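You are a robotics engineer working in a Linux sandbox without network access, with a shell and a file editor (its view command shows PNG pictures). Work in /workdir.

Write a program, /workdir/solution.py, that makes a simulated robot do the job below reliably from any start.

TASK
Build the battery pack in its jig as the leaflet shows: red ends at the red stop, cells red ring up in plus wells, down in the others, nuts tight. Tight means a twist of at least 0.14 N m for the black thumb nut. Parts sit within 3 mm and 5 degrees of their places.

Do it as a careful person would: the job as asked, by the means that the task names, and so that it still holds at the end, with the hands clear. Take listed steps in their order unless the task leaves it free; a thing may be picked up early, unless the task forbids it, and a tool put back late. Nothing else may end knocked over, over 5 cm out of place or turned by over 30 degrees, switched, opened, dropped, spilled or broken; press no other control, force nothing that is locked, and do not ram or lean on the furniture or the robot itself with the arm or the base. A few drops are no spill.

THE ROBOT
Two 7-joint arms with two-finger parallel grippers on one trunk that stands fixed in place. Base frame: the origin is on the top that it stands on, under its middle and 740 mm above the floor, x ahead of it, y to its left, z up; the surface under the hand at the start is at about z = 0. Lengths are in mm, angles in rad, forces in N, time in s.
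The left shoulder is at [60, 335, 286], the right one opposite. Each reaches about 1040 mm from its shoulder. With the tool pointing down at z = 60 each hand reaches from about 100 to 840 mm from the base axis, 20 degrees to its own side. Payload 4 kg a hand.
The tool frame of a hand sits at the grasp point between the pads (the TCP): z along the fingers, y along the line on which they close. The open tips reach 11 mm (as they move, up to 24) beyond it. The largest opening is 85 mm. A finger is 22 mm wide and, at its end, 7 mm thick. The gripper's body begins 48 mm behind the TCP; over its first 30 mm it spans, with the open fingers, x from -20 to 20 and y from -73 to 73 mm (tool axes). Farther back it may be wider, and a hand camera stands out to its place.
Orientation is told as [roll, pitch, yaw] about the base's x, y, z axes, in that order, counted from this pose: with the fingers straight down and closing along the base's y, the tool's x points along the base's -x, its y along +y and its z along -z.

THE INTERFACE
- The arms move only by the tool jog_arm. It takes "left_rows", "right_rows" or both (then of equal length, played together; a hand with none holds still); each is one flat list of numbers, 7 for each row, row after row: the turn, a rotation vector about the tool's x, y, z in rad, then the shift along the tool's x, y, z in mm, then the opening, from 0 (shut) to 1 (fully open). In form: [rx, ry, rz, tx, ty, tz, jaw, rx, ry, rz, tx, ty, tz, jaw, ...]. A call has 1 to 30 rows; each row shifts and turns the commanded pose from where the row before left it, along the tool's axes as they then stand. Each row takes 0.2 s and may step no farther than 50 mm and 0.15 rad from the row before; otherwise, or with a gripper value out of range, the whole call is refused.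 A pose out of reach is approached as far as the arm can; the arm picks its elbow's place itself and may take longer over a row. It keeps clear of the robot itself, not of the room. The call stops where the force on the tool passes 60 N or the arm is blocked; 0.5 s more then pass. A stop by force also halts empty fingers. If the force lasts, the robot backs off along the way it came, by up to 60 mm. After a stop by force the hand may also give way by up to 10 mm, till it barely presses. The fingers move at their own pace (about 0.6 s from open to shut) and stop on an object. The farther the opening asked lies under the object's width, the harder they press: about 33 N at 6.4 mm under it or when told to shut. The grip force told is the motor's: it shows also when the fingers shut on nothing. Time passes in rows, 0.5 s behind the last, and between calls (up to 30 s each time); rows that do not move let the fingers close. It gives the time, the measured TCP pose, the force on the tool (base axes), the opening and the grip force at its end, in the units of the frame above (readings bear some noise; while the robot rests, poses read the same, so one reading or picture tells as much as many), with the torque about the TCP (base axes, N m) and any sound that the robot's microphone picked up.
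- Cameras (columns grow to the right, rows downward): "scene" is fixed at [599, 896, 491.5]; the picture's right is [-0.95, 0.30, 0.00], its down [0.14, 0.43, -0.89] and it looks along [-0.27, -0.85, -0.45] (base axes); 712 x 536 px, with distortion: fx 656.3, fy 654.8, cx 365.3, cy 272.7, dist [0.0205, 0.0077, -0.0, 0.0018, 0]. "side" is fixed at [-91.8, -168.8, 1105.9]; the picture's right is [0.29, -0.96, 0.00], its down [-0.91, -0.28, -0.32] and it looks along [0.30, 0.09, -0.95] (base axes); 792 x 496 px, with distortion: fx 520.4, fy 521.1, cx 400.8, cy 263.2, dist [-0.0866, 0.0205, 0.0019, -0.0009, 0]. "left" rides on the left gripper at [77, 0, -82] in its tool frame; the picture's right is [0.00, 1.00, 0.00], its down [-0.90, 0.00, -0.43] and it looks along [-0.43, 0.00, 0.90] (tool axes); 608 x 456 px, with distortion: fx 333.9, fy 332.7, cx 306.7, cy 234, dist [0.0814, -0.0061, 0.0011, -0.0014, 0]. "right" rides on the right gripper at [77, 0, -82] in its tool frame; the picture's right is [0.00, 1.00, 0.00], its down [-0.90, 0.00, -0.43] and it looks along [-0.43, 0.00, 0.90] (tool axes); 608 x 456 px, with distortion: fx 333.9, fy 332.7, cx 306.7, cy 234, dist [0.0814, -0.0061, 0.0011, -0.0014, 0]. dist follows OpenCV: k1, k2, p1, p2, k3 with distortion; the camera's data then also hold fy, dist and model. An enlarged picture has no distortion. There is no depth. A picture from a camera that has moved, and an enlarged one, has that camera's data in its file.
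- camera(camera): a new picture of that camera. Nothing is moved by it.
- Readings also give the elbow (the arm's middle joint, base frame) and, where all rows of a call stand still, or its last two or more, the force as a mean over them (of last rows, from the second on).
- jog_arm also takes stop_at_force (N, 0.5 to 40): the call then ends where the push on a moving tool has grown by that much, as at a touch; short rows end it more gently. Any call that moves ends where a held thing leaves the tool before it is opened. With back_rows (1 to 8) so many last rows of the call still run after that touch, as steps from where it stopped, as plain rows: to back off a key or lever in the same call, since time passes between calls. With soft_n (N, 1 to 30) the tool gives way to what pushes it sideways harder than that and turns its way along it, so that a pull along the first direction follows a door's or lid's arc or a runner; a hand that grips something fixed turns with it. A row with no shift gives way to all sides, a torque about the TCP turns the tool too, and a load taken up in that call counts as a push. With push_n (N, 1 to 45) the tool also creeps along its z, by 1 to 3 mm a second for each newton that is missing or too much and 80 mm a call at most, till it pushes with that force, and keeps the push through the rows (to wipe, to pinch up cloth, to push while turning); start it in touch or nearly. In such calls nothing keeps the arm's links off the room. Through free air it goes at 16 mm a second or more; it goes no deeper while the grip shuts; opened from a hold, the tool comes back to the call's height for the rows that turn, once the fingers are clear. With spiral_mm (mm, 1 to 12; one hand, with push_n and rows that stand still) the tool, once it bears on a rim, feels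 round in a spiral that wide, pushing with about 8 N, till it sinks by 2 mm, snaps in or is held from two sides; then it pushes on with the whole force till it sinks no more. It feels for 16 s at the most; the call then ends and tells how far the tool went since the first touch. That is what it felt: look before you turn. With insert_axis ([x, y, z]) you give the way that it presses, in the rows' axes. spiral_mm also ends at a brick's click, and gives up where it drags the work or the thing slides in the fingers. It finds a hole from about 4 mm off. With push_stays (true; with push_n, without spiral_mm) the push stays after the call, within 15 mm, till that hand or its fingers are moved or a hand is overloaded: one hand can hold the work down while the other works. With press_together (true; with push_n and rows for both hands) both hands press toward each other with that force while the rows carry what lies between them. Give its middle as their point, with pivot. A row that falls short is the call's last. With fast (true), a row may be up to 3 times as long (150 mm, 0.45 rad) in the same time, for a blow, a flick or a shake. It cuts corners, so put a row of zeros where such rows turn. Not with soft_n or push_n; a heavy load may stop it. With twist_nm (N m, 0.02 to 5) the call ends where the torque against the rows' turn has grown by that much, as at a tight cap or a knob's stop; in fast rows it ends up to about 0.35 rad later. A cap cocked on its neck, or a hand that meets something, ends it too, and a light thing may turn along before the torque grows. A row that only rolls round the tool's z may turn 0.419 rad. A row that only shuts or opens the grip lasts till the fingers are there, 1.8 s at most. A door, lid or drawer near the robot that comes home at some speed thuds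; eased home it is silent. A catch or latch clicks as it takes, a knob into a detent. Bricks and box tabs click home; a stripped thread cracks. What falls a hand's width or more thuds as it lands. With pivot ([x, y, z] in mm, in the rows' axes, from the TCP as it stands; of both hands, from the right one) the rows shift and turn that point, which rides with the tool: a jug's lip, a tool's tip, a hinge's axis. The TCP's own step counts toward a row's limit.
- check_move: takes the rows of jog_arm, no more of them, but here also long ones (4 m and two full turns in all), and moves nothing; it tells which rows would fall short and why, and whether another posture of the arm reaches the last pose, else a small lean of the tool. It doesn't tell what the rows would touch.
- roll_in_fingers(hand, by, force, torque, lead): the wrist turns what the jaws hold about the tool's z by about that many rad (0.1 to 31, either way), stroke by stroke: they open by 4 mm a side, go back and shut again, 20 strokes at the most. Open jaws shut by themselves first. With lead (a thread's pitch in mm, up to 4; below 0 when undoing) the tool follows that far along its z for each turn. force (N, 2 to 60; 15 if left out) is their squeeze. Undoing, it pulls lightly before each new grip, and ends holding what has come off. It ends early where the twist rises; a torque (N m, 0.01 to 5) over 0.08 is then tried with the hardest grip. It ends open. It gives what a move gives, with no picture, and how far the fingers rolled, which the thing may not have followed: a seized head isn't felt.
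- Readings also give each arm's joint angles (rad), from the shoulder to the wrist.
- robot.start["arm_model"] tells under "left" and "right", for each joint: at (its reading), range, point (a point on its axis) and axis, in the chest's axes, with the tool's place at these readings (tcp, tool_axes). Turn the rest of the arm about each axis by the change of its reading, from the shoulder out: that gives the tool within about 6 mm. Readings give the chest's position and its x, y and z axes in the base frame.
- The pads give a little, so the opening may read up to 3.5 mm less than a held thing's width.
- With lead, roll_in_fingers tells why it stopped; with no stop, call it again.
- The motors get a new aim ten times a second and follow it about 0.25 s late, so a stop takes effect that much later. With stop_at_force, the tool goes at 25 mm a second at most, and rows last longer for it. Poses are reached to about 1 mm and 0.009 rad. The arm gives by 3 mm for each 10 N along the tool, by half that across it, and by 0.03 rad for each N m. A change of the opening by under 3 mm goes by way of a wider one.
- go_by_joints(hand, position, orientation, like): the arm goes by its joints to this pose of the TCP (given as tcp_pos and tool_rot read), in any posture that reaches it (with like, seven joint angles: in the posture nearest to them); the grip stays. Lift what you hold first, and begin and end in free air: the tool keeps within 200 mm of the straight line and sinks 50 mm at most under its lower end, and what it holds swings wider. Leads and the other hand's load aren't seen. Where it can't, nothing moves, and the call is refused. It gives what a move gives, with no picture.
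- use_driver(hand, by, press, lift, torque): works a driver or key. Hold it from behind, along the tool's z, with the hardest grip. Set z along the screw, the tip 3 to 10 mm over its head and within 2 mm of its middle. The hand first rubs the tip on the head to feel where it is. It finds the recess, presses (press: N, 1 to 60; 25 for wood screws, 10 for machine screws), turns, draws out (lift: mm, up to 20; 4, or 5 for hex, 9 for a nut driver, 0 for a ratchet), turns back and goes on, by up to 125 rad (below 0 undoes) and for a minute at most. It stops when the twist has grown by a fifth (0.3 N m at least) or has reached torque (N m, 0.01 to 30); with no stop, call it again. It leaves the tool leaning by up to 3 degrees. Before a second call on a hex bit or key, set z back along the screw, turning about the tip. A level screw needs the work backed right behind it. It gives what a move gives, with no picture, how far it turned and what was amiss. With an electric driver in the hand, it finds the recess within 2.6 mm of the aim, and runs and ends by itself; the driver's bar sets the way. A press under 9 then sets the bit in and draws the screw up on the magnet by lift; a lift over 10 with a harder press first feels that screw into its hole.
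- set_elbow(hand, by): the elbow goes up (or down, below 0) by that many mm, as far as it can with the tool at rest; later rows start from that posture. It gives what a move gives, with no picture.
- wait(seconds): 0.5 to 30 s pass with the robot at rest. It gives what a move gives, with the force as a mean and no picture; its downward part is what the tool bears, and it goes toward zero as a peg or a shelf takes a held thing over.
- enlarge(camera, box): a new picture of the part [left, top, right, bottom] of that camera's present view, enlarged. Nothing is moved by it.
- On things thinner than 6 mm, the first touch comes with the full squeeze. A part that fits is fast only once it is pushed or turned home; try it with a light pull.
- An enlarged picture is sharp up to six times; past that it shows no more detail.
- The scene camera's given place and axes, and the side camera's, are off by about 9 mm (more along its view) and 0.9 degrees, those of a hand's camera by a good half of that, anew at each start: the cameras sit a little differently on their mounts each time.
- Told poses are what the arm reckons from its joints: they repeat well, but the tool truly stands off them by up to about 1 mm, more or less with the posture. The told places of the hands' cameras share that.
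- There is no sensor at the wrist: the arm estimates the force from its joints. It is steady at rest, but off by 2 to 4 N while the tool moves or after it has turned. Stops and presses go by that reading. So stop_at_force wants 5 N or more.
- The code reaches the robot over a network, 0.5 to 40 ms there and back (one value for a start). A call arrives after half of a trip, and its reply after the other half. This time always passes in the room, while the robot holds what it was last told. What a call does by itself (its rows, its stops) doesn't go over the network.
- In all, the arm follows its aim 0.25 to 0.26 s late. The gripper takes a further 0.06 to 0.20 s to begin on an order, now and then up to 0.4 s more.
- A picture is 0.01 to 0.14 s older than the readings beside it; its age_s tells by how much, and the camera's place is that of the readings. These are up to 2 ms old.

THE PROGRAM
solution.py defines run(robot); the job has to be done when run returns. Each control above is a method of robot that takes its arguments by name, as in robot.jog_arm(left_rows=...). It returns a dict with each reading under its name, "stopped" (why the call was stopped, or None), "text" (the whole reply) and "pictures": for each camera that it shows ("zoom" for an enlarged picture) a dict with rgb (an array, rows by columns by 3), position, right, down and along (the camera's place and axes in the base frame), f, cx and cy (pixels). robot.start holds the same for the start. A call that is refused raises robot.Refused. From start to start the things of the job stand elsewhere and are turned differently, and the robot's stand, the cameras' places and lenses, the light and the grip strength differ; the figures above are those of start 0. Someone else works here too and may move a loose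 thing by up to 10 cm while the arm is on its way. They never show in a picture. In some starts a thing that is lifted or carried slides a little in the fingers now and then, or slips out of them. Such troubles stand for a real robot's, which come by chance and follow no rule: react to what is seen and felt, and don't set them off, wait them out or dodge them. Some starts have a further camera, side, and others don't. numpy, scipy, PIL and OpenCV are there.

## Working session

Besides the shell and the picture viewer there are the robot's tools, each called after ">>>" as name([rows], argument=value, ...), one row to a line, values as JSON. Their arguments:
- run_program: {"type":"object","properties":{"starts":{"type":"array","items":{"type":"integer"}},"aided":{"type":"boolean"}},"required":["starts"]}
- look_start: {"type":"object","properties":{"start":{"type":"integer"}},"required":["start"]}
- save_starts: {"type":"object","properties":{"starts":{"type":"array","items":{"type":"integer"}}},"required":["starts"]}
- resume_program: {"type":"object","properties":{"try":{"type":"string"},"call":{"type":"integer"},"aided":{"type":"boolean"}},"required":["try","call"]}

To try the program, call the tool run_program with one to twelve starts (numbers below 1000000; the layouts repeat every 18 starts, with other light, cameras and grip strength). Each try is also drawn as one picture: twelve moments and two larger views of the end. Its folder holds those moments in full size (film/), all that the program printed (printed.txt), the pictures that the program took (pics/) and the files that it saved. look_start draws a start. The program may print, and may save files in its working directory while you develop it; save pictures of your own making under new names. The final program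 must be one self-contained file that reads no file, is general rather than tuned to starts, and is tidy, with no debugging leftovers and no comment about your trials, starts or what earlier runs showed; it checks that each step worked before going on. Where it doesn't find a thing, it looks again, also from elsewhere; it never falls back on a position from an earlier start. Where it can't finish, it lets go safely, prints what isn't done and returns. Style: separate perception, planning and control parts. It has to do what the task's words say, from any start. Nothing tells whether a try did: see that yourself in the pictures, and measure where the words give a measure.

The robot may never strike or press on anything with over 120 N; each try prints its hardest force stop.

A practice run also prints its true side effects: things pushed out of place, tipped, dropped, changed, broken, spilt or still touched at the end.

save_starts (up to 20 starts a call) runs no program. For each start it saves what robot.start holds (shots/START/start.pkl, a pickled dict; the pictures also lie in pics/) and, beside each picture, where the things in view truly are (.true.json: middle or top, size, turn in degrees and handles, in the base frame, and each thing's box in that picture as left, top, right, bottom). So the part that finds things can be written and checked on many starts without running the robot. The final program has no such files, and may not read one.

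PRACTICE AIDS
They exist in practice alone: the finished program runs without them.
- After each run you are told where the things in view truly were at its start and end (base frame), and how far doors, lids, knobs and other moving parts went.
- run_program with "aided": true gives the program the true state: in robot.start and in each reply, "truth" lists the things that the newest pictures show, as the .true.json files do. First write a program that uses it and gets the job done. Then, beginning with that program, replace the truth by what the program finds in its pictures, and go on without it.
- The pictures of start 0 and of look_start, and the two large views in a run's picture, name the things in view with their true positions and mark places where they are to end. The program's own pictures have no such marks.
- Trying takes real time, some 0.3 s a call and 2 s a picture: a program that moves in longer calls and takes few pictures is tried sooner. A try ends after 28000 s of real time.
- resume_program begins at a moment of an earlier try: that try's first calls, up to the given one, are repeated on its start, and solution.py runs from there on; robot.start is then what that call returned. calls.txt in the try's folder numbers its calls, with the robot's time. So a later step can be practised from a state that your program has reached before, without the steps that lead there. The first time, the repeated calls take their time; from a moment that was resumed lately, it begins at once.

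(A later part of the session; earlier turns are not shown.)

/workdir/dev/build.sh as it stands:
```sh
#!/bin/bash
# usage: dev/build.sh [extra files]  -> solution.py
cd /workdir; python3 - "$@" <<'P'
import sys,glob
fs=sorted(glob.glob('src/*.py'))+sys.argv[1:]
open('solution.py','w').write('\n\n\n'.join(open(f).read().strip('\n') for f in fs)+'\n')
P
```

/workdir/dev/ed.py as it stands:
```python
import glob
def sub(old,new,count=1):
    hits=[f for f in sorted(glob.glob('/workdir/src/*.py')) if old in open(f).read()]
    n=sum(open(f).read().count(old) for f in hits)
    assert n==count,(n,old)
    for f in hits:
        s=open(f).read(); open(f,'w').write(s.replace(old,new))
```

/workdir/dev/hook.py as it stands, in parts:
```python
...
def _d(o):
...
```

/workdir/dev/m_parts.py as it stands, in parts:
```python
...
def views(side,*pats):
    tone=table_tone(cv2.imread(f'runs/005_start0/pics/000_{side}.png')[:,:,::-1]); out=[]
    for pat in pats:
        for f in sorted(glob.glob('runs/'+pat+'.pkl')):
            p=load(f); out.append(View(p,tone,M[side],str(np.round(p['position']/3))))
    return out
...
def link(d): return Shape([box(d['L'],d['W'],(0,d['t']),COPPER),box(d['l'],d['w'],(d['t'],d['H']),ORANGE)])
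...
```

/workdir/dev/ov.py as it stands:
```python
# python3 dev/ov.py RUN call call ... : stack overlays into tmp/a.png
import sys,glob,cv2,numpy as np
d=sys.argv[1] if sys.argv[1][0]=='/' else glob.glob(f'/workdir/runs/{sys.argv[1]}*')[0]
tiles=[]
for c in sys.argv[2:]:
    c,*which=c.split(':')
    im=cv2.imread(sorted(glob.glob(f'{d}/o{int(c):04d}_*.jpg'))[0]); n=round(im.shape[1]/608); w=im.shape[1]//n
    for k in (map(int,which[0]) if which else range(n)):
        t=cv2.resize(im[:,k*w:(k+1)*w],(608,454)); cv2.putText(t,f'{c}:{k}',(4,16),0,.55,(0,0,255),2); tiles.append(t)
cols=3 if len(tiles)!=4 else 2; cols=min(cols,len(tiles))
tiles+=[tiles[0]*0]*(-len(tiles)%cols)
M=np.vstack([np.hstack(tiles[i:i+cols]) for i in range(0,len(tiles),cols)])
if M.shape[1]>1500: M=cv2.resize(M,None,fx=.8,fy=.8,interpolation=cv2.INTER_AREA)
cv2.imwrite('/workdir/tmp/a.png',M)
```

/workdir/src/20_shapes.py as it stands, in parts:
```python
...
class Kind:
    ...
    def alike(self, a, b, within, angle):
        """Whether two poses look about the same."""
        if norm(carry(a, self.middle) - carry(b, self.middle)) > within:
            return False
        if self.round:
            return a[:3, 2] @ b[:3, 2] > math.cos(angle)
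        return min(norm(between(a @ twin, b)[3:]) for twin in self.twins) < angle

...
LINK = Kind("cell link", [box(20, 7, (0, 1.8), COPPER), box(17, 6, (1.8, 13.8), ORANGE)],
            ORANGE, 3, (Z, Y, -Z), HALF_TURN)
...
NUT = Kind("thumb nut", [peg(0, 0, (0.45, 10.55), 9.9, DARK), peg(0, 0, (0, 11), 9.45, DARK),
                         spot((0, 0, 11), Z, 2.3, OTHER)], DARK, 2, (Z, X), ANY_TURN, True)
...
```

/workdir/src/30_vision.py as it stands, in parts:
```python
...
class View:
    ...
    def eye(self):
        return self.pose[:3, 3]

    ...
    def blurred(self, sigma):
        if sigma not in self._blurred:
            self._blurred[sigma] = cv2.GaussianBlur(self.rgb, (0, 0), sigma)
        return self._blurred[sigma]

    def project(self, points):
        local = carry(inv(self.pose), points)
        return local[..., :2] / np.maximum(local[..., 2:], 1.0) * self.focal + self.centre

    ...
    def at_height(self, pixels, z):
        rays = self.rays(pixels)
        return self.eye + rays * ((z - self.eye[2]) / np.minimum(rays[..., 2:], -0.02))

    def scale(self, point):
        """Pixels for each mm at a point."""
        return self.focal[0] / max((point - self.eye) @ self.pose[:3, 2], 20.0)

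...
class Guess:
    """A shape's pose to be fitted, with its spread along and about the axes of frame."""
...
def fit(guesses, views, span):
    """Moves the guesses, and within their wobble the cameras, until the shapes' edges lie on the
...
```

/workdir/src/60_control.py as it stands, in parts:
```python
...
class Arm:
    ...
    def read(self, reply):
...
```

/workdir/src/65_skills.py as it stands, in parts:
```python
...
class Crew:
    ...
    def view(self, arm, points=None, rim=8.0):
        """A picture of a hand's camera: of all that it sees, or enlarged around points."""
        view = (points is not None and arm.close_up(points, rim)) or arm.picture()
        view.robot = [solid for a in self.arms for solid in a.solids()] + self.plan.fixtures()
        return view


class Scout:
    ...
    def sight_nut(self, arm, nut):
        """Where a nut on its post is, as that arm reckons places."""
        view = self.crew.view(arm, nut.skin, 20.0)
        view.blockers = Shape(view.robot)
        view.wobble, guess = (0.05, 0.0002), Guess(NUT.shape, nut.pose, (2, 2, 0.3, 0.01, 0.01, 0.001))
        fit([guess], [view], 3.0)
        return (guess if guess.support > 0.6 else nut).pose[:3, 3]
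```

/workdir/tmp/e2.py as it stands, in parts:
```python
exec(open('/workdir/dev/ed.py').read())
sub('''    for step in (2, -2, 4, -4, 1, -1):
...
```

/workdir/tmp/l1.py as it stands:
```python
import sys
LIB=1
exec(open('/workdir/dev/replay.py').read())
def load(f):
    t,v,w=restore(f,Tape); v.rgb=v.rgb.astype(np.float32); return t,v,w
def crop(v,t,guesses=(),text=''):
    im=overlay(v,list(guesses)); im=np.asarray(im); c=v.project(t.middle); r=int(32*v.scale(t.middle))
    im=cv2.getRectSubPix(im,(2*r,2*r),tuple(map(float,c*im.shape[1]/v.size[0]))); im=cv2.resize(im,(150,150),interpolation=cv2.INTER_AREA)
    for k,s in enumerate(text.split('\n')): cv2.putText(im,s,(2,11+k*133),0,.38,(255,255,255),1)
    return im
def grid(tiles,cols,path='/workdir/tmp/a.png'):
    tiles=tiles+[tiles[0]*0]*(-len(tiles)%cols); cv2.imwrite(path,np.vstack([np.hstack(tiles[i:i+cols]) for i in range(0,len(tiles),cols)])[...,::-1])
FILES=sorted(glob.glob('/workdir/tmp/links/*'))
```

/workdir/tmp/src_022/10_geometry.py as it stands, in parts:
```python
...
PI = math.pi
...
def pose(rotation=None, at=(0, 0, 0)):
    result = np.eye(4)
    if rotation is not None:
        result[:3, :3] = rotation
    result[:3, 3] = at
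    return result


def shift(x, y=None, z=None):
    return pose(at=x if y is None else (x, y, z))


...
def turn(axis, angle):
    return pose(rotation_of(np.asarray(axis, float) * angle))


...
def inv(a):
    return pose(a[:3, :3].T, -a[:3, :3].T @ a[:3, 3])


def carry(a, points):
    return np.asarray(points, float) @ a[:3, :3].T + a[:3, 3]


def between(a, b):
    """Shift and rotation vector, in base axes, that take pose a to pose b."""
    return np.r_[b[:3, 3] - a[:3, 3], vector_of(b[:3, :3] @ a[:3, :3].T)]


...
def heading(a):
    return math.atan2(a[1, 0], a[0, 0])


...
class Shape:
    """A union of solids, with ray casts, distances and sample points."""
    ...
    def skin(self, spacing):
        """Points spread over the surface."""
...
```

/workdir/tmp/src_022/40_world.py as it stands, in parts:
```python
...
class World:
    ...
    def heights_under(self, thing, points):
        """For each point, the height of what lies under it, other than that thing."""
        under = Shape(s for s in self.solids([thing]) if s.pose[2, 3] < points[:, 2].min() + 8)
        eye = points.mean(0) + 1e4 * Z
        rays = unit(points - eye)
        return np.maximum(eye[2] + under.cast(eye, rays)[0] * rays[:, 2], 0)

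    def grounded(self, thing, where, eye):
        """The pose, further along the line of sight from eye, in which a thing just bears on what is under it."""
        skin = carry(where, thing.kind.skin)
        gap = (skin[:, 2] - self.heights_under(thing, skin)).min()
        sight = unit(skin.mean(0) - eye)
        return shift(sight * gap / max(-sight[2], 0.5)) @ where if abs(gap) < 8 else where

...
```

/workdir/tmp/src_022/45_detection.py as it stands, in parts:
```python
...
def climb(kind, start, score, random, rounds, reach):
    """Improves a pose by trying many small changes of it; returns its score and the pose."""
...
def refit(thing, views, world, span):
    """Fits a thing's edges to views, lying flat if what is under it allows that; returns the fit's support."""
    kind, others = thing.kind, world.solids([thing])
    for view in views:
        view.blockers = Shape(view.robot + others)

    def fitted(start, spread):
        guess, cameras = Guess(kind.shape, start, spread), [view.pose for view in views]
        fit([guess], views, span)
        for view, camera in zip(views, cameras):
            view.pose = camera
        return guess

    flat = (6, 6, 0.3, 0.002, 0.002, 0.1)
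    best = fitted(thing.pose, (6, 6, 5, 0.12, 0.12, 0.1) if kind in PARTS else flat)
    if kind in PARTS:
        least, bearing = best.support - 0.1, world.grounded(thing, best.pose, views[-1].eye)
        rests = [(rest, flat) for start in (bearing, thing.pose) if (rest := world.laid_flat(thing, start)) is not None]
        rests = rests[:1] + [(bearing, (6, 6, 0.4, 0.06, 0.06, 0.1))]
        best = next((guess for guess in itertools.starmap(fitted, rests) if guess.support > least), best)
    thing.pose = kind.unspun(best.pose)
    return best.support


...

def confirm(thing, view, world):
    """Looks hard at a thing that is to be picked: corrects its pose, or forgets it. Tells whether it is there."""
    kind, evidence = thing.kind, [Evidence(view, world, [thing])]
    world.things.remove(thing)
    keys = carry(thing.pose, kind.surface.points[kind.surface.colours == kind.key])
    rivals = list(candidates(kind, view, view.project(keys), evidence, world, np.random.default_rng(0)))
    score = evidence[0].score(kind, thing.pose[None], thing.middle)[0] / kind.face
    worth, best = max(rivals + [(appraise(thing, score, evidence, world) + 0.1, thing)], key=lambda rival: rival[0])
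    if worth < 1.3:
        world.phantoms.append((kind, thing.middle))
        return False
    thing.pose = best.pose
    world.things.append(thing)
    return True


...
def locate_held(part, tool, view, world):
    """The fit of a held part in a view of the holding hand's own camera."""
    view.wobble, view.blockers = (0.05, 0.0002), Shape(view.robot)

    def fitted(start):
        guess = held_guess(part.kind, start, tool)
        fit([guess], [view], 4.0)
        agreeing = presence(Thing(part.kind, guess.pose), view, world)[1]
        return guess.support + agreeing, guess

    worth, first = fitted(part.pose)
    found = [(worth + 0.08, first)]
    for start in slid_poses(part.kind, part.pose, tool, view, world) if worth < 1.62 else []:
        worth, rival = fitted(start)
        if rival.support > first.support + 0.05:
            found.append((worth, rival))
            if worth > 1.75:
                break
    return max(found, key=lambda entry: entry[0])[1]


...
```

View /workdir/tmp/a.png

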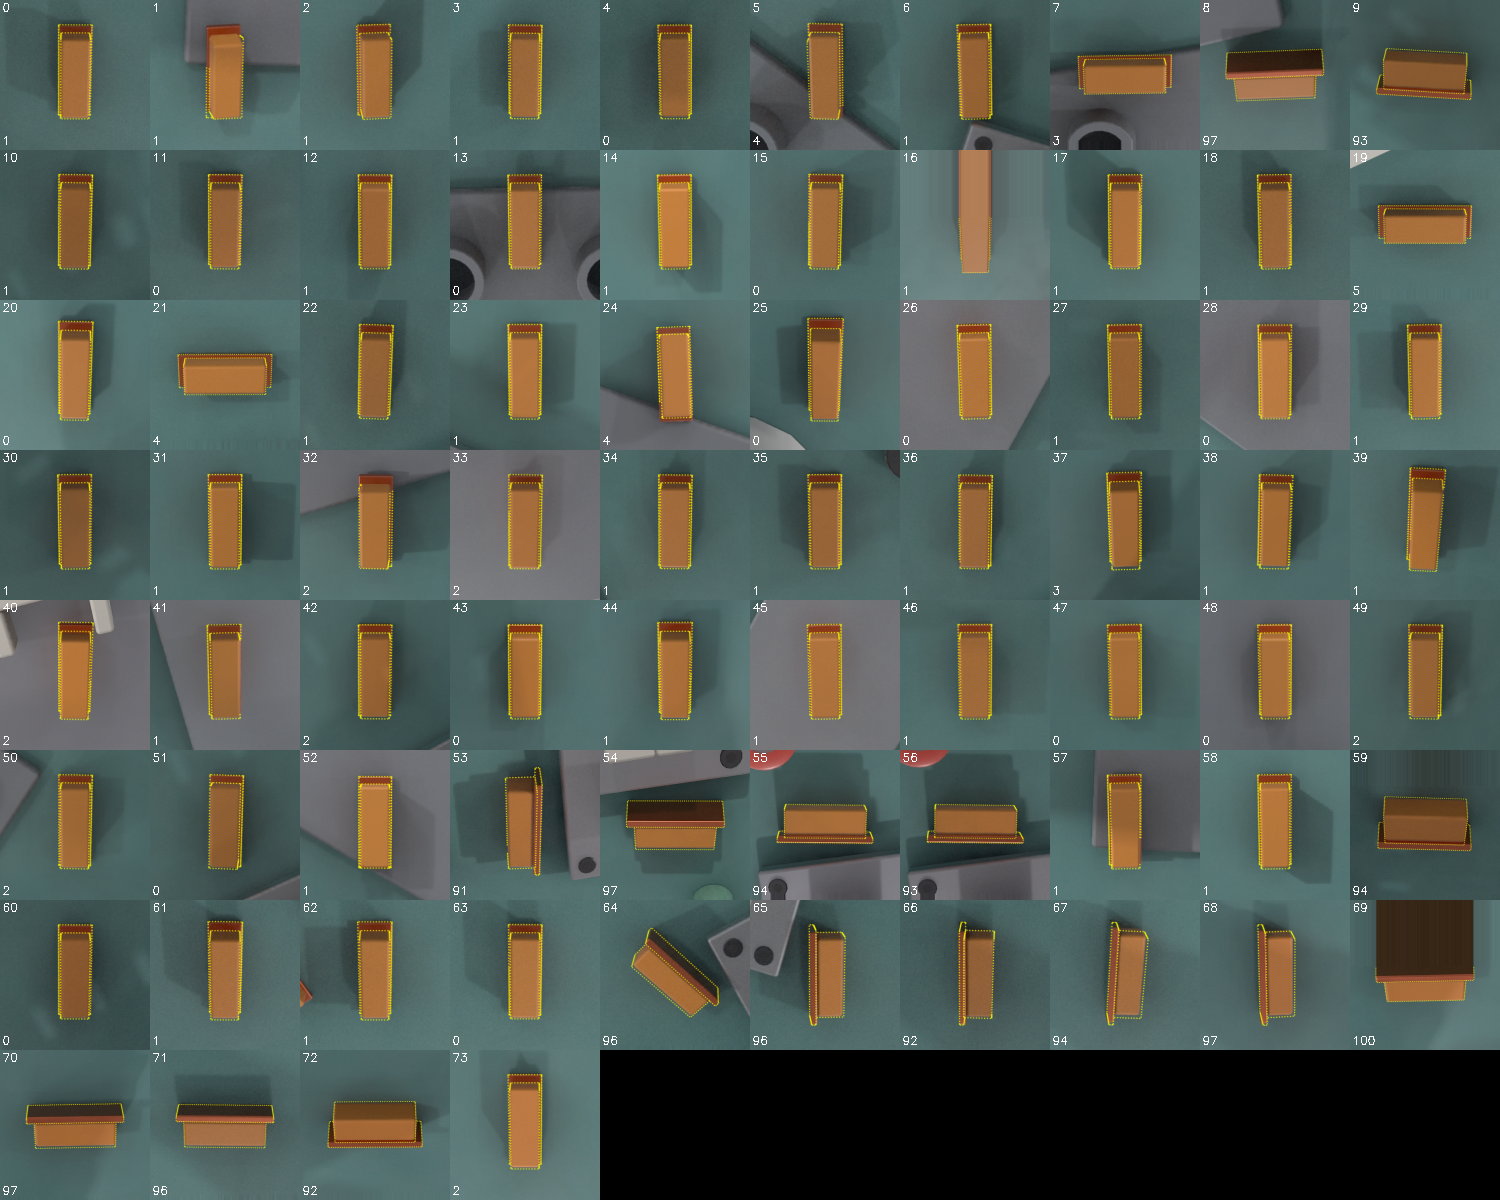

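```bash
cd /workdir && cat > tmp/e3.py <<'P'
exec(open('/workdir/dev/ed.py').read())
sub('''def confirm(thing, view, world):
''','''def link_scorer(view, near):
    """A function that tells how well a link at a pose lies on a close view's pixels, plate and handle apart."""
    zoom = 4 / view.scale(near)
    corner = view.project(near) * zoom - 140
    window = cv2.warpAffine(view.blurred(0.7), np.c_[np.eye(2) * zoom, -corner], (280, 280))
    red, green, blue = np.moveaxis(window, 2, 0)
    warm = np.clip(10 * (red - blue) / (red + blue + 10) - 1.2, -1, 1) * (green > 0)
    coppery = np.clip(20 * (0.32 - (green - blue) / np.maximum(red - blue, 1)), -1, 1)
    coppery *= warm.clip(0) * np.clip((red - 45) / 40, 0, 1)
    gains, corners = (warm + 1.5 * coppery, warm - 0.5 * coppery), np.array([s.corners() for s in LINK.solids])

    def score(where):
        labels = np.zeros(warm.shape, np.uint8)
        outlines = np.round((view.project(carry(where, corners)) * zoom - corner) * 16).astype(np.int32)
        for solid in (0, 1) if carry(inv(where), view.eye)[2] > corners[0, :, 2].max() else (1, 0):
            cv2.fillConvexPoly(labels, cv2.convexHull(outlines[solid]), solid + 1, shift=4)
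        return sum(gain[labels == solid + 1].sum() for solid, gain in enumerate(gains)) / 4 ** 2 / LINK.face

    return score


def link_on_its_side(link, view, world):
    """A link's pose with the right one of its four long sides down; their edges alone look much alike."""
    match, random = link_scorer(view, link.middle), np.random.default_rng(0)
    level = np.median(world.heights_under(link, link.skin + 6 * Z))
    flat = shift(view.at_height(view.project(link.middle), level + 6.5)) @ turn(Z, heading(link.pose))

    def score(poses):
        lean = 1 - np.abs(poses[:, 2, 1:3]).max(1)
        afloat = np.abs((poses[:, 2, :3] @ LINK.skin.T).min(1) + poses[:, 2, 3] - level)
        return [match(where) for where in poses] - 1.5 * lean - 0.03 * afloat

    found = [climb(LINK, flat @ turn(X, k * PI / 2) @ shift(-LINK.middle), score, random, 9, 4.0) for k in range(4)]
    return max(found + [(match(link.pose) + 0.06, link.pose)], key=lambda entry: entry[0])[1]


def confirm(thing, view, world):
''')
sub('''    thing.pose = best.pose
    world.things.append(thing)
''','''    thing.pose = link_on_its_side(best, view, world) if kind is LINK else best.pose
    world.things.append(thing)
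''')
P
python3 tmp/e3.py; sed -i 's/link_on_its_side/settle_link/' src/45_detection.py
cat > tmp/l4.py <<'P'
exec(open('/workdir/tmp/l1.py').read())
for i,f in enumerate(FILES):
    t,v,w=load(f); p=t.pose; ok=confirm(t,v,w); a=_d(t); q=t.pose
    s=refit(t,[v],w,2.0)
    if not ok or q[2,2]<.99 or np.abs(between(q,t.pose)[:3]).max()>1.5: print(i,f[-15:-4],ok,a,'refit %.2f'%s,_d(t))
P
OMP_NUM_THREADS=1 python3 tmp/l4.py; python3 dev/ov.py 024_start33 910 930 933:1 973 987 1004; awk '($1>=925 && $1<=945)' runs/024_start33/log.txt | cut -c1-150
```

```text
1 016_19_0553 True cell link@[244.2 269.6  10.7]^19 refit 0.89 cell link@[244.  269.8  11.7]^20
5 016_24_0579 True cell link@[350.3 127.5  10.5]^16 refit 0.90 cell link@[350.6 128.1  11.5]^18
8 017_27_0611 True cell link@[224.9 391.    7.3]^97 refit 0.74 cell link@[224.8 390.9   6.6]^90
9 017_27_0642 True cell link@[482.3 118.    7.1]^98 refit 0.78 cell link@[482.3 118.1   7.1]^98
24 021_23_0536 True cell link@[ 288.6 -170.1    9.9]^10 refit 0.83 cell link@[ 288.6 -170.1    9.9]^10
32 022_26_0542 True cell link@[224.6 192.3   9.5]^19 refit 0.79 cell link@[225.  192.8  12.3]^23
53 024_33_0080 True cell link@[419.5 185.9   7.1]^91 refit 0.66 cell link@[419.5 186.1   6.9]^90
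54 024_33_0101 True cell link@[420.2 185.9   6.9]^97 refit 0.68 cell link@[419.8 186.    6.8]^90
55 024_33_0109 True cell link@[418.7 186.1   7.1]^96 refit 0.70 cell link@[418.7 186.1   7.4]^96
56 024_33_0120 True cell link@[418.9 186.    7.1]^93 refit 0.60 cell link@[418.5 186.    7.1]^90
59 024_33_0671 True cell link@[480.5 122.    6.9]^90 refit 0.83 cell link@[480.5 122.    6.9]^90
64 024_35_0591 False cell link@[ 295.2 -186.3   -4.1]^105 refit 0.68 cell link@[ 294.5 -186.9   -6.7]^104
65 024_35_0596 True cell link@[ 299.5 -190.7    8.1]^96 refit 0.83 cell link@[ 298.3 -185.3   -6. ]^98
66 024_35_0625 True cell link@[157.5 -15.    6.9]^92 refit 0.73 cell link@[157.7 -15.    6.9]^90
67 024_35_0639 True cell link@[151.6 -16.5   6.6]^94 refit 0.69 cell link@[151.6 -17.9   7. ]^90
68 024_35_0651 True cell link@[152.5 -15.5   7.7]^97 refit 0.72 cell link@[151.3 -12.   -3.8]^97
69 024_35_0655 True cell link@[153.9 -15.7   7.2]^100 refit 0.91 cell link@[153.7 -15.8   7.1]^100
70 024_35_0663 True cell link@[152.6 -15.9   7.5]^97 refit 0.78 cell link@[152.9 -16.    7.2]^98
71 024_35_0694 True cell link@[160.5  -1.    6.8]^96 refit 0.75 cell link@[161.1  -2.    7. ]^90
72 024_35_0725 True cell link@[160.2 -20.5   7.2]^90 refit 0.95 cell link@[160.2 -20.5   7.2]^90
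 925   1460  pick thumb nut@[480.5 100.1   5.4]^0 left[481. 100.  27.]/0 op42
 927   1473   check_target left thumb nut@[480.5 100.1   5.4]^0
 930   1474      fit sup 0.23/23 [-0.9 -2.5 -0.   0.  -0.   0. ] cam [ 0.  0.  0.  0. -0. -0.]
 930   1474      -> thumb nut@[481.8 108.5   5.5]^0
 931   1476   check_again left thumb nut@[481.8 108.5   5.5]^0 
 933   1477      fit sup 0.84/191 [ 0.2  0.   0.1  0.   0.4 13.1] cam [ 0.1 -0.1 -0.1 -0.1 -0.3  0.1]
 933   1477      -> thumb nut@[481.7 108.6   5.6]^0
 937   1484      shut 19.6 of 20.0
 940   1487   check_grip left
 942   1488      fit sup 0.85/70 [  1.5  -0.1   1.7  -1.6 -19.8   0. ] cam [-0.  0. -0.  0.  0. -0.]
 942   1488  insert left[361. 175. 136.]/1 op28 the nut at the white end
 943   1494   post_observer left[361. 175. 136.]/1 op28 the nut at the white end
 944   1498      -> right 
 944   1498   check_grip left
```

View /workdir/tmp/a.png

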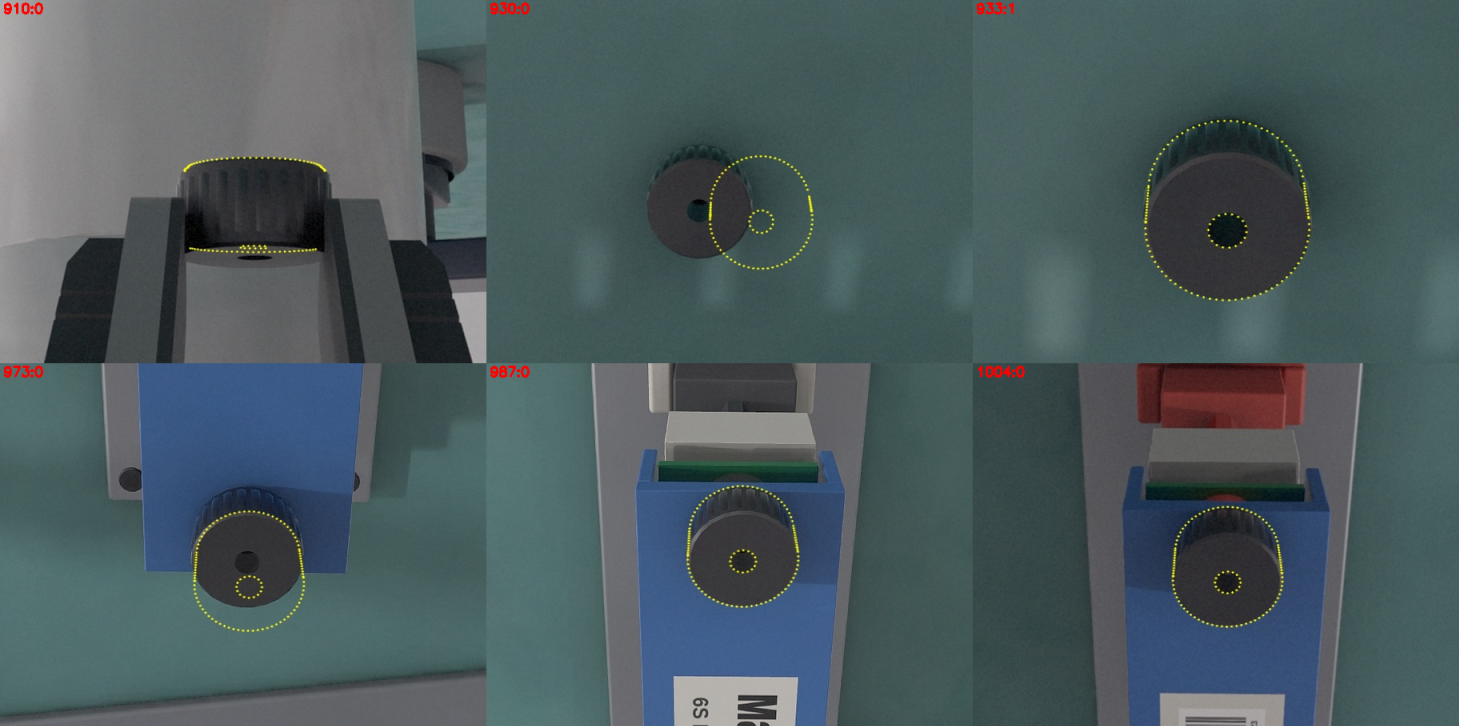

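```bash
cd /workdir && cat > tmp/e4.py <<'P'
exec(open('/workdir/dev/ed.py').read())
sub('''        least, bearing = best.support - 0.1, world.grounded(thing, best.pose, views[-1].eye)
''','''        least = best.support - (0.3 if carry(best.pose, kind.skin)[:, 2].min() < -5 else 0.1)
        bearing = world.grounded(thing, best.pose, views[-1].eye)
''')
sub('''        view.blockers = Shape(view.robot)
        view.wobble, guess = (0.05, 0.0002), Guess(NUT.shape, nut.pose, (2, 2, 0.3, 0.01, 0.01, 0.001))
        fit([guess], [view], 3.0)
        return (guess if guess.support > 0.6 else nut).pose[:3, 3]
''','''        view.wobble, view.blockers = (0.05, 0.0002), Shape(view.robot)
        guesses = [Guess(NUT.shape, shift(step * arm.pose[:3, 0]) @ nut.pose, (2, 2, 0.3, 0.01, 0.01, 0.001))
                   for step in (0, 2.5, -2.5)]
        for guess in guesses:
            fit([guess], [view], 3.0)
        best = max(guesses, key=lambda guess: guess.support)
        return (best if best.support > 0.6 else nut).pose[:3, 3]
''')
P
python3 tmp/e4.py; cat dev/all_detect.sh; export OMP_NUM_THREADS=1; python3 tmp/l4.py | tail -12 & python3 dev/replay.py /workdir/runs/024_start33 $(ls runs/024_start33/ck096* | head -1 | sed 's/.*ck0*//;s/.pkl//') 974 2>&1 | tail -5; wait
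```

```text
export OMP_NUM_THREADS=1; cd /workdir; (python3 dev/t_detect.py 0 1 2 3 4 5 6 7 8 -v > tmp/d1.txt 2>&1 & python3 dev/t_detect.py 9 10 11 12 13 14 15 16 17 -v > tmp/d2.txt 2>&1; wait); grep -hv '^   ' tmp/d1.txt tmp/d2.txt
 971   1665   sight_nut right thumb nut@[360.5   4.2 117.6]^0
 973   1666      fit sup 0.32/34 [ 0.1  0.6  0.   0.4 -0.7  0. ] cam [-0. -0. -0. -0.  0. -0.]
 973   1666      -> [360.2   7.4 112. ] 
 974   1668   TAPE ENDS 975 jog_arm asked jog_arm
 974   1668  done
55 024_33_0109 True cell link@[418.7 186.1   7.1]^96 refit 0.70 cell link@[418.7 186.1   7.4]^96
56 024_33_0120 True cell link@[418.9 186.    7.1]^93 refit 0.60 cell link@[418.5 186.    7.1]^90
59 024_33_0671 True cell link@[480.5 122.    6.9]^90 refit 0.83 cell link@[480.5 122.    6.9]^90
64 024_35_0591 True cell link@[ 299.3 -191.     7. ]^95 refit 0.60 cell link@[ 299.8 -190.8    7. ]^90
65 024_35_0596 True cell link@[ 299.5 -190.7    8.1]^96 refit 0.83 cell link@[ 298.3 -185.3   -6. ]^98
66 024_35_0625 True cell link@[157.5 -15.    6.9]^92 refit 0.73 cell link@[157.7 -15.    6.9]^90
67 024_35_0639 True cell link@[151.6 -16.5   6.6]^94 refit 0.69 cell link@[151.6 -17.9   7. ]^90
68 024_35_0651 True cell link@[152.5 -15.5   7.7]^97 refit 0.72 cell link@[151.3 -12.   -3.8]^97
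69 024_35_0655 True cell link@[153.9 -15.7   7.2]^100 refit 0.91 cell link@[153.7 -15.8   7.1]^100
70 024_35_0663 True cell link@[152.6 -15.9   7.5]^97 refit 0.78 cell link@[152.9 -16.    7.2]^98
71 024_35_0694 True cell link@[160.5  -1.    6.8]^96 refit 0.75 cell link@[161.1  -2.    7. ]^90
72 024_35_0725 True cell link@[160.2 -20.5   7.2]^90 refit 0.95 cell link@[160.2 -20.5   7.2]^90
```

```bash
cd /workdir && cat > tmp/e5.py <<'P'
exec(open('/workdir/dev/ed.py').read())
sub('''        least = best.support - (0.3 if carry(best.pose, kind.skin)[:, 2].min() < -5 else 0.1)
''','''        least = 0.3 if carry(best.pose, kind.skin)[:, 2].min() < -5 else best.support - 0.1
''')
P
python3 tmp/e5.py; export OMP_NUM_THREADS=1; python3 tmp/l4.py | tail -9; cp tmp/d1.txt tmp/d1_old.txt; cp tmp/d2.txt tmp/d2_old.txt; timeout 480 bash dev/all_detect.sh | cut -c1-250
```

```text
64 024_35_0591 True cell link@[ 299.3 -191.     7. ]^95 refit 0.60 cell link@[ 299.8 -190.8    7. ]^90
65 024_35_0596 True cell link@[ 299.5 -190.7    8.1]^96 refit 0.49 cell link@[ 299.3 -190.3    7. ]^90
66 024_35_0625 True cell link@[157.5 -15.    6.9]^92 refit 0.73 cell link@[157.7 -15.    6.9]^90
67 024_35_0639 True cell link@[151.6 -16.5   6.6]^94 refit 0.69 cell link@[151.6 -17.9   7. ]^90
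68 024_35_0651 True cell link@[152.5 -15.5   7.7]^97 refit 0.45 cell link@[152.5 -15.8   7. ]^90
69 024_35_0655 True cell link@[153.9 -15.7   7.2]^100 refit 0.91 cell link@[153.7 -15.8   7.1]^100
70 024_35_0663 True cell link@[152.6 -15.9   7.5]^97 refit 0.78 cell link@[152.9 -16.    7.2]^98
71 024_35_0694 True cell link@[160.5  -1.    6.8]^96 refit 0.75 cell link@[161.1  -2.    7. ]^90
72 024_35_0725 True cell link@[160.2 -20.5   7.2]^90 refit 0.95 cell link@[160.2 -20.5   7.2]^90
0 32s cell [1. 3. 3.] yaw0 tilt 5/0
1 34s cell link [-0. -1. -0.] yaw-4 tilt 0/0
2 37s cell link [-1. -2.  1.] yaw-3 tilt 14/0
3 31s 
4 30s 
5 46s cell [ 0. -1.  4.] yaw0 tilt 1/0
6 52s cell [-3.  1.  2.] yaw0 tilt 4/0; cell link [ 1. -3.  5.] yaw-5 tilt 8/11
7 52s 
8 53s 
9 35s cell link [-2. -2. -0.] yaw0 tilt 180/95
10 41s 
11 39s pack cover [-0. -0.  2.] yaw-0 tilt 4/0
12 32s 
13 37s balance board [ 3. -0.  1.] yaw0 tilt 1/0; cell [3. 1. 1.] yaw0 tilt 0/0; thumb nut [ 4. -0.  2.] yaw0 tilt 90/0
14 47s 
15 42s cell link [3. 1. 0.] yaw-0 tilt 0/95; cell link [0. 1. 3.] yaw-0 tilt 9/0
16 50s thumb nut [-1.  1.  4.] yaw0 tilt 16/31
17 52s 
```

```bash
cd /workdir && diff <(grep -v '^   ' tmp/d1_old.txt tmp/d2_old.txt -h | sed 's/ [0-9]*s / /') <(grep -v '^   ' tmp/d1.txt tmp/d2.txt -h| sed 's/ [0-9]*s / /'); grep -n "ups\|resting" src/*.py; sed -n 300,570p src/50_planning.py
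```

```text
0a1
> 0 cell [1. 3. 3.] yaw0 tilt 5/0
1a3,6
> 2 cell link [-1. -2.  1.] yaw-3 tilt 14/0
> 3 
> 4 
> 5 cell [ 0. -1.  4.] yaw0 tilt 1/0
3c8
< 16 thumb nut [-1.  1.  4.] yaw0 tilt 16/31
---
> 7 
5a11,15
> 10 
> 11 pack cover [-0. -0.  2.] yaw-0 tilt 4/0
> 12 
> 13 balance board [ 3. -0.  1.] yaw0 tilt 1/0; cell [3. 1. 1.] yaw0 tilt 0/0; thumb nut [ 4. -0.  2.] yaw0 tilt 90/0
> 14 
6a17,18
> 16 thumb nut [-1.  1.  4.] yaw0 tilt 16/31
> 17 
src/20_shapes.py:28:    """The hand in the tool frame: groups of solids, each with the room that it wants around it."""
src/20_shapes.py:56:    groups = [(Shape(solids).skin(7.6 + 1.6 * room), room) for solids, room in hand_parts(opening)]
src/20_shapes.py:57:    return np.vstack([points for points, _ in groups]), np.concatenate([np.full(len(p), r) for p, r in groups])
src/20_shapes.py:73:    """A sort of thing. It is spotted by its key colour, may rest with any of ups pointing up,
src/20_shapes.py:79:    ups: tuple = (Z,)
src/20_shapes.py:108:    def resting(self, up):
src/20_shapes.py:122:        foot = carry(inv(self.resting(up)), np.zeros(3))
src/20_shapes.py:165:               for k, x in enumerate(WELL_X) for side in (1, -1)], RED, ups=(Z, Y, -Y))
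src/20_shapes.py:185:                               box(11, (-14.4, -6), (1.8, 7.5), WHITE)] + post_holes(9, 2.35), GREEN, ups=(Z, -Z))
src/40_world.py:123:        ups = kind.ups + tuple(-up for up in kind.ups if kind.twins is HALF_TURN and not up[2])
src/40_world.py:124:        up = max(ups, key=lambda u: where[2, :3] @ u)
src/45_detection.py:88:        rest = shift(0, 0, level) @ kind.resting(up)
src/45_detection.py:130:    ups = np.array([twin[:3, :3] @ up for up in kind.ups for twin in kind.twins])
src/45_detection.py:134:        lean = 1 - (poses[:, 2, :3] @ ups.T).max(1)
src/45_detection.py:214:    batches = [trial_poses(kind, up, view, pixels, levels, random) for up in kind.ups]
src/50_planning.py:421:        ups = [Z] + [twin[:3, :3] @ up for up in kind.ups[1:] for twin in kind.twins]
src/50_planning.py:422:        for up in sorted(ups, key=lambda u: (-round(u[2]), u @ grip.pose[:3, 2])):
src/50_planning.py:433:        lying = kind.resting(up)

        def attempt(index):
            arm, tool, joints, _ = options[index]
            if self.clearance(arm, joints, FULL_OPENING, sceneries[arm], None, 285.0)[0] < 12:
                return None
            screen = Shape(screens + self.fixtures() + arm.chain.solids(joints, FULL_OPENING)
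                           + self.other(arm).solids())
            count = in_sight(tool @ CAMERA, spots, screen).sum()
            return count >= least and (math.log(counts[index] / count), (arm, joints))

        costs = np.array([option[3] for option in options]) - np.log(np.maximum(counts, 1))
        return self.cheapest(np.where(counts >= least, costs, np.inf), attempt, 400)

    def viewpoint(self, arms, targets, ranges, slant=0.3, unlike=(), across=(), extra=(), without=(), need=0.7):
        """An arm and its joint angles for a good look at targets: from about slant off the
        vertical, from another side than the lines of sight in unlike, and square to the lines in across."""
        focus = targets.mean(0)
        sight = unit(Z - 0.33 * X)
        tools, costs = [], []
        for yaw, pitch, (rank, distance) in itertools.product(
                np.arange(12) * PI / 6, (0.3, 0, -0.3, -0.6, -0.85, 0.65, 0.95, 1.25), enumerate(ranges)):
            rotation = (turn(Z, yaw) @ turn(Y, pitch))[:3, :3] @ DOWN
            way = rotation @ sight
            tools.append(pose(rotation, focus - way * distance - rotation @ CAMERA[:3, 3]))
            costs.append(0.5 * rank + 2 * abs(arc(-way[2]) - slant) + sum(5 * (way @ line) ** 2 for line in across)
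                         + sum(5 * max(0, 0.75 - arc(way @ old)) for old in unlike))
        tools = np.array(tools)
        solved = [arm.chain.solve(tools) for arm in arms]
        totals = np.array([np.array(costs)[:, None] + 0.5 * strain + 0.12 * np.abs(joints - arm.joints).sum(-1)
                           for arm, (joints, strain) in zip(arms, solved)])
        sceneries = [self.scenery(extra=list(extra) or self.other(arm).parked()) for arm in arms]
        screen = self.scenery(without, extra)

        def attempt(index):
            a, t = divmod(index, len(tools))
            arm, joints = arms[a], solved[a][0][t, totals[a, t].argmin()]
            eye = carry(tools[t], CAMERA[:3, 3])
            seen = (screen.cast(eye, unit(targets - eye))[0] > np.linalg.norm(targets - eye, axis=1) - 8).mean()
            if seen < need or self.clearance(arm, joints, FULL_OPENING, sceneries[a], None, self.world.floor) < 10:
                return None
            ways = self.route(arm, joints) if extra else [joints]
            return ways and (2 * (1 - seen) + 0.2 * (len(ways) - 1), (arm, joints))

        return self.cheapest(totals.min(2).ravel(), attempt, 250)

    # ---- handling ----

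    def put(self, arm, grip, slot, without=()):
        """How an arm with that grip brings a part upright to its slot, or None."""
        kind, seat = slot.kind, self.world.seat(slot)
        tools = seat @ np.array(kind.twins) @ grip.pose
        if lean_of(tools[0]) > (0.12 if kind is NUT else 0.62):
            return None
        rise = CLUTTER_TOP + 20 - carry(seat, kind.skin)[:, 2].min()
        hovers, low, costs = self.postures(arm, tools, shift(0, 0, max(rise, slot.entry + 30)) @ tools)
        costs += 1.5 * np.abs(tools[:, :3, 1] @ seat[:3, 0])[:, None]
        if kind is NUT:
            costs += 0.4 * np.abs(low[..., 6])
        scenery = self.scenery(without, self.other(arm).parked())

        def attempt(t):
            reach = self.reach(arm, tools[t], shift(0, 0, slot.entry + 22) @ tools[t], hovers[t], costs[t].argmin(),
                               grip.width + 8)
            room = reach and self.room(reach, scenery)
            twinned = Grip(kind.twins[t] @ grip.pose, grip.width)
            return room and self.lifts(reach, kind, twinned, scenery) and (0.05 * max(0, 8 - room), reach)

        return self.cheapest(costs.min(1), attempt, 12)

    def handover(self, giver, grip, slot, without=()):
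        """How the other arm takes a part over in a grip that suits its slot, or None."""
        kind, seat, taker = slot.kind, self.world.seat(slot), self.other(giver)
        giving = Shape(placed(grip.pose, hand_solids(grip.width) + hand_solids(grip.width + 14)))
        options = []
        for wanted in (g for g in kind.grips if lean_of(seat @ g.pose) < 0.01):
            probes, wants = hand_probes(round(wanted.width + 20))
            for twin in kind.twins[::3] if kind.round else kind.twins:
                taking = twin @ wanted.pose
                if all((giving.distance(carry(taking @ shift(-back * Z), probes)) - wants).min() > 3
                       for back in (0, 20, 45)):
                    options.append((wanted.cost + abs(taking[:3, 1] @ grip.pose[:3, 1]), taking, wanted))
        options.sort(key=lambda option: option[0])
        options = [o for o in options[:4] if self.put(taker, Grip(o[1], o[2].width), slot, without)]
        if not options:
            return None

        toward = np.sign(giver.chain.shoulder[1]) * PI / 2
        turns = [turn(Z, toward + swerve) @ turn(Y, PI / 2 + dip) @ turn(Z, roll) for swerve, dip, roll in
                 itertools.product((0, -0.5, 0.5), (0, 0.5, 0.9, 1.3), np.arange(8) * PI / 4)]
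        places = [np.array(p, float) for p in itertools.product((260, 340, 420, 500), (0, -110, 110), (215, 280, 350))]
        places = sorted(places, key=lambda p: p[2] / 150 + abs(p[1]) / 300
                        + 0.02 * max(0, 130 - norm((p - seat[:3, 3])[:2])))
        scenery = self.scenery(without)
        for place in places:
            takes = np.array([shift(place) @ t for t in turns for _ in options])
            gives = takes @ np.array([inv(taking) @ grip.pose for _ in turns for _, taking, _ in options])
            hovers, _, costs = self.postures(taker, takes, takes @ shift(-70 * Z))
            aways, _, strain = self.postures(giver, gives, gives @ shift(-70 * Z))
            totals = costs.min(1) + strain.min(1) + np.tile([o[0] for o in options], len(turns))

            def attempt(t):
                _, taking, wanted = options[t % len(options)]
                take = self.reach(taker, takes[t], takes[t] @ shift(-40 * Z), hovers[t], costs[t].argmin(),
                                  wanted.width + 20)
                give = self.reach(giver, gives[t], gives[t] @ shift(-40 * Z), aways[t], strain[t].argmin(),
                                  grip.width + 16)
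                if not (take and give):
                    return None
                limbs = giver.chain.solids(give.postures[0], grip.width)[-3:]
                rooms = (self.clearance(reach.arm, reach.postures[::7], FULL_OPENING, shape, None, CLUTTER_TOP).min()
                         for reach, shape in ((give, scenery), (take, scenery), (take, Shape(limbs))))
                return all(room > 15 for room in rooms) and (0, Handover(give, take, Grip(taking, wanted.width)))

            found = self.cheapest(np.where(totals < 5, totals, np.inf), attempt, 15)
            if found:
                return found
        return None

    def best_rest(self, kind, grip):
        """The most nearly upright rest that a part in that grip can be set down in: its rank, which
        side is up, and by how much the part must lean so that the tool does not."""
        ups = [Z] + [twin[:3, :3] @ up for up in kind.ups[1:] for twin in kind.twins]
        for up in sorted(ups, key=lambda u: (-round(u[2]), u @ grip.pose[:3, 2])):
            excess = arc(-up @ grip.pose[:3, 2]) - MAX_LEAN
            if excess < (0.3 if kind in (LINK, NUT) else 0):
                return 1 - round(up[2]), up, max(excess, 0)
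        return 3, None, None

    def set_down(self, arm, kind, grip, without=()):
        """How an arm puts a part on a free spot of the table, where both arms can reach it if may be."""
        _, up, excess = self.best_rest(kind, grip)
        if up is None:
            return None
        lying = kind.resting(up)
        along = (lying @ grip.pose)[:3, 2]
        lying = turn(unit(np.cross(along, -Z)), excess) @ lying
        bodies = np.vstack([carry(lying, kind.skin), carry(lying @ grip.pose, hand_probes(round(grip.width))[0])])
        lying = shift(0, 0, 0.3 - bodies[:, 2].min()) @ lying

        scenery = self.scenery(without, self.other(arm).parked())
        spots, jig = self.world.table_points(70.0), self.world.of(JIG)[0].middle
        spots = spots[(self.world.inside(spots) > 150) & (np.linalg.norm(spots - jig, axis=1) < 600)]
        half = kind.size / 2 - 15 if kind.size > 100 else 0
        yaws = np.arange(12) * PI / 6
        rooms = np.array([np.min([scenery.distance(spots + step * half * ray_of(yaw) + 5 * Z, 90.0) + wanted
                                  for step, wanted in ((-1, 22), (-0.5, 12), (0, 0), (0.5, 12), (1, 22))], 0)
                          for yaw in yaws[:6]] * 2).T
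        spans = np.array([np.linalg.norm((spots - a.chain.shoulder)[:, :2], axis=1) for a in self.arms])
        awkward = np.minimum(np.maximum(np.abs(spans - 480) - 160, 0) / 30, 2).sum(0)
        costs = (awkward + np.linalg.norm(spots - jig, axis=1) / 500)[:, None] + np.maximum(70 - rooms, 0) / 10
        costs[(rooms < 36) | (np.abs(spans - 480).min(0) > 200)[:, None]] = np.inf
        chosen = [np.unravel_index(i, costs.shape) for i in np.argsort(costs, None)[:1500]]
        tools = np.array([shift(spots[s]) @ turn(Z, yaws[y]) @ lying @ grip.pose for s, y in chosen])
        hovers, _, strain = self.postures(arm, tools, shift(0, 0, CLUTTER_TOP + 15) @ tools)

        def attempt(t):
            reach = self.reach(arm, tools[t], shift(0, 0, NEAR) @ tools[t], hovers[t], strain[t].argmin(),
                               grip.width + 14)
            return (reach and self.clearance(arm, reach.postures, reach.opening, scenery, None, -4.0).min() > 2
                    and self.lifts(reach, kind, grip, scenery) and (0, reach))

        return self.cheapest(np.array([costs[c] for c in chosen]) + strain.min(1), attempt, 60)

    def grasp(self, arm, pick, hover, sceneries=None):
        """How an arm reaches a pick's grip, with the opening that leaves most room, or None."""
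        thing, grip = pick.thing, pick.grip
        with_it, without_it = sceneries or (self.scenery(), self.scenery([thing]))
        tool = thing.pose @ pick.twin @ grip.pose
        reach = self.reach(arm, tool, above(tool, NEAR, pick.slanted), hover, pick.posture, grip.width)
        if not reach or self.clearance(arm, reach.postures[0], grip.width, without_it)[0] < 0.1:
            return None
        options = []
        for extra, spare in ((0.0, 22), (0.5, 14), (1.2, 9)):
            opening = reach.opening = grip.width + spare
            if room := self.room(reach, with_it):
                shutting = tool @ shift(0, 0, tip_reach(grip.width) - tip_reach(opening))
                brushes = any(without_it.distance(carry(shutting @ shift(0, aside, 0), hand_probes(round(opening))[0]))
                              .min() < 0 for aside in (-2, 2))
                options.append((extra + 1.3 * brushes + 0.3 * max(0, min(6, spare / 2 - 1) - room), opening))
                if not brushes:
                    break
        if not options or not self.lifts(reach, thing.kind, Grip(inv(thing.pose) @ tool, 0), without_it):
            return None
        reach.cost, reach.opening = min(options)
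        return reach

    def pick(self, thing, price, leads_on):
        """The best way to pick a thing up. Price tells a grip's extra cost (None: of no use),
        and leads_on whether an arm can do what comes next with that grip."""
        kind = thing.kind
        prices = {grip: price(grip) for grip in kind.grips}
        pairs = [(twin, grip) for twin in kind.twins for grip in kind.grips if prices[grip] is not None]
        tools = thing.pose @ np.array([twin @ grip.pose for twin, grip in pairs]).reshape(-1, 4, 4)
        tips = np.array([[x, y * (g.width / 2 + 12), tip_reach(g.width), 1] for _, g in pairs
                         for x in (-11, 11) for y in (-1, 1)]).reshape(-1, 4, 4)
        lowest = np.einsum("nj,nkj->nk", tools[:, 2], tips).min(1)
        keep = np.nonzero((lean_of(tools) < MAX_LEAN + 0.05) & (lowest > -1) & (np.abs(tools[:, 2, 1]) < 0.6))[0]
        if not len(keep):
            return None
        leaning = keep[(lean_of(tools[keep]) > 0.4) & (kind.size < 50)]
        keep, slanted = np.r_[keep, leaning], np.arange(len(keep) + len(leaning)) >= len(keep)
        tools, pairs = tools[keep], [pairs[i] for i in keep]
        heights = np.maximum(CLUTTER_TOP + 15 - np.clip(thing.skin[:, 2].min(), 0, lowest[keep]), NEAR + 30)
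        solved = [self.postures(arm, tools, above(tools, heights, slanted)) for arm in self.arms]
        plain = np.array([grip.cost + prices[grip] for _, grip in pairs]) + 2 * np.abs(tools[:, 2, 1]) + 0.7 * slanted
        totals = np.array([costs.min(1) + plain for _, _, costs in solved])
        sceneries = [(self.scenery(extra=self.other(arm).parked()), self.scenery([thing])) for arm in self.arms]
        verdicts = {}

        def attempt(index):
            a, t = divmod(index, len(tools))
            arm, (hovers, _, costs), (twin, grip) = self.arms[a], solved[a], pairs[t]
            if not verdicts.get((a, grip), True):
                return None
            pick = Pick(thing, twin, grip, slanted[t], costs[t].argmin())
            reach = pick.reach = self.grasp(arm, pick, hovers[t], sceneries[a])
            if reach and (a, grip) not in verdicts:
                verdicts[a, grip] = bool(leads_on(arm, grip))
            if reach and verdicts[a, grip]:
                extra, reach.cost = reach.cost, reach.cost + totals[a, t]
                return extra, pick
            return None

        return self.cheapest(totals.ravel(), attempt, 400)

    # ---- choosing ----

    def pick_to_put(self, thing, slot):
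        def price(grip):
            lean = lean_of(self.world.seat(slot) @ grip.pose)
            return 3 * lean if lean < 0.62 else None

        return self.pick(thing, price, lambda arm, grip: self.put(arm, grip, slot, [thing]))

    def pick_to_hand_over(self, thing, slot):
        return self.pick(thing, lambda grip: 0, lambda arm, grip: self.handover(arm, grip, slot, [thing]))

    def pick_to_set_down(self, thing, _slot=None):
        def price(grip):
            rank, up, excess = self.best_rest(thing.kind, grip)
            return None if up is None else 4 * rank + 3 * excess

        return self.pick(thing, price, lambda arm, grip: self.set_down(arm, thing.kind, grip, [thing]))

    def supply(self, things, slot):
        """The best pick toward filling a slot: straight to it, by way of the other hand, or by way of the table."""
        ways = [self.pick_to_put] + [self.pick_to_hand_over] * (slot.kind not in (LINK, NUT)) + [self.pick_to_set_down]
        for way in ways:
            picks = [pick for thing in things if (pick := way(thing, slot))]
            if picks:
                return min(picks, key=lambda pick: pick.reach.cost)
        return None

    def in_the_way(self, slot):
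        """Loose parts that lie where the pack is built, or that it would shut in."""
        pack = Thing(Kind("pack", [PACK], OTHER), self.world.of(JIG)[0].pose)
        gaps = {thing: pack.kind.shape.distance(carry(inv(pack.pose), thing.skin), 120.0).min()
                for thing in self.world.loose()}
        found = [thing for thing, gap in gaps.items() if gap < 25]
        if slot.kind is CASE and not found:
            near = [t for t, gap in gaps.items() if gap < 100 and t.kind is not CASE]
            self.world.things.append(pack)
            found = [t for t in near if not self.pick(t, lambda grip: 0 if grip.cost < 1.3 else None, lambda *_: True)]
            self.world.things.remove(pack)
        return sorted(found, key=lambda thing: (thing.kind is slot.kind, -thing.middle[2]))

    def neighbours(self, things):
        """Loose parts that may keep a hand from things, the nearest first."""
        gaps = {other: min(other.kind.shape.distance(carry(inv(other.pose), t.skin), 100.0).min() for t in things
                           if t is not other) for other in self.world.loose() if [other] != things}
        return sorted((other for other, gap in gaps.items() if gap < 90), key=gaps.get)
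```

```bash
cd /workdir && dev/build.sh dev/hook.py && cp -r src tmp/src_025 && timeout 200 python3 dev/dry.py 9 | cut -c1-300
```

```text
9 DONE 34s frame:l DOWN case:r > cell:l > cell:l > cell:l > cell:l H > cell:l H > cell:l H > frame:r > link:l > link:l > link:l/45 DOWN/45 link:l/29 DOWN/49 link:l > board:l > cover:l > nut:l > nut:r/30 DOWN/29 nut:r > T T {'grasp': 6, 'set_down': 5, 'route': 7, 'swing': 378, 'supply': 13, 'viewpoin
```

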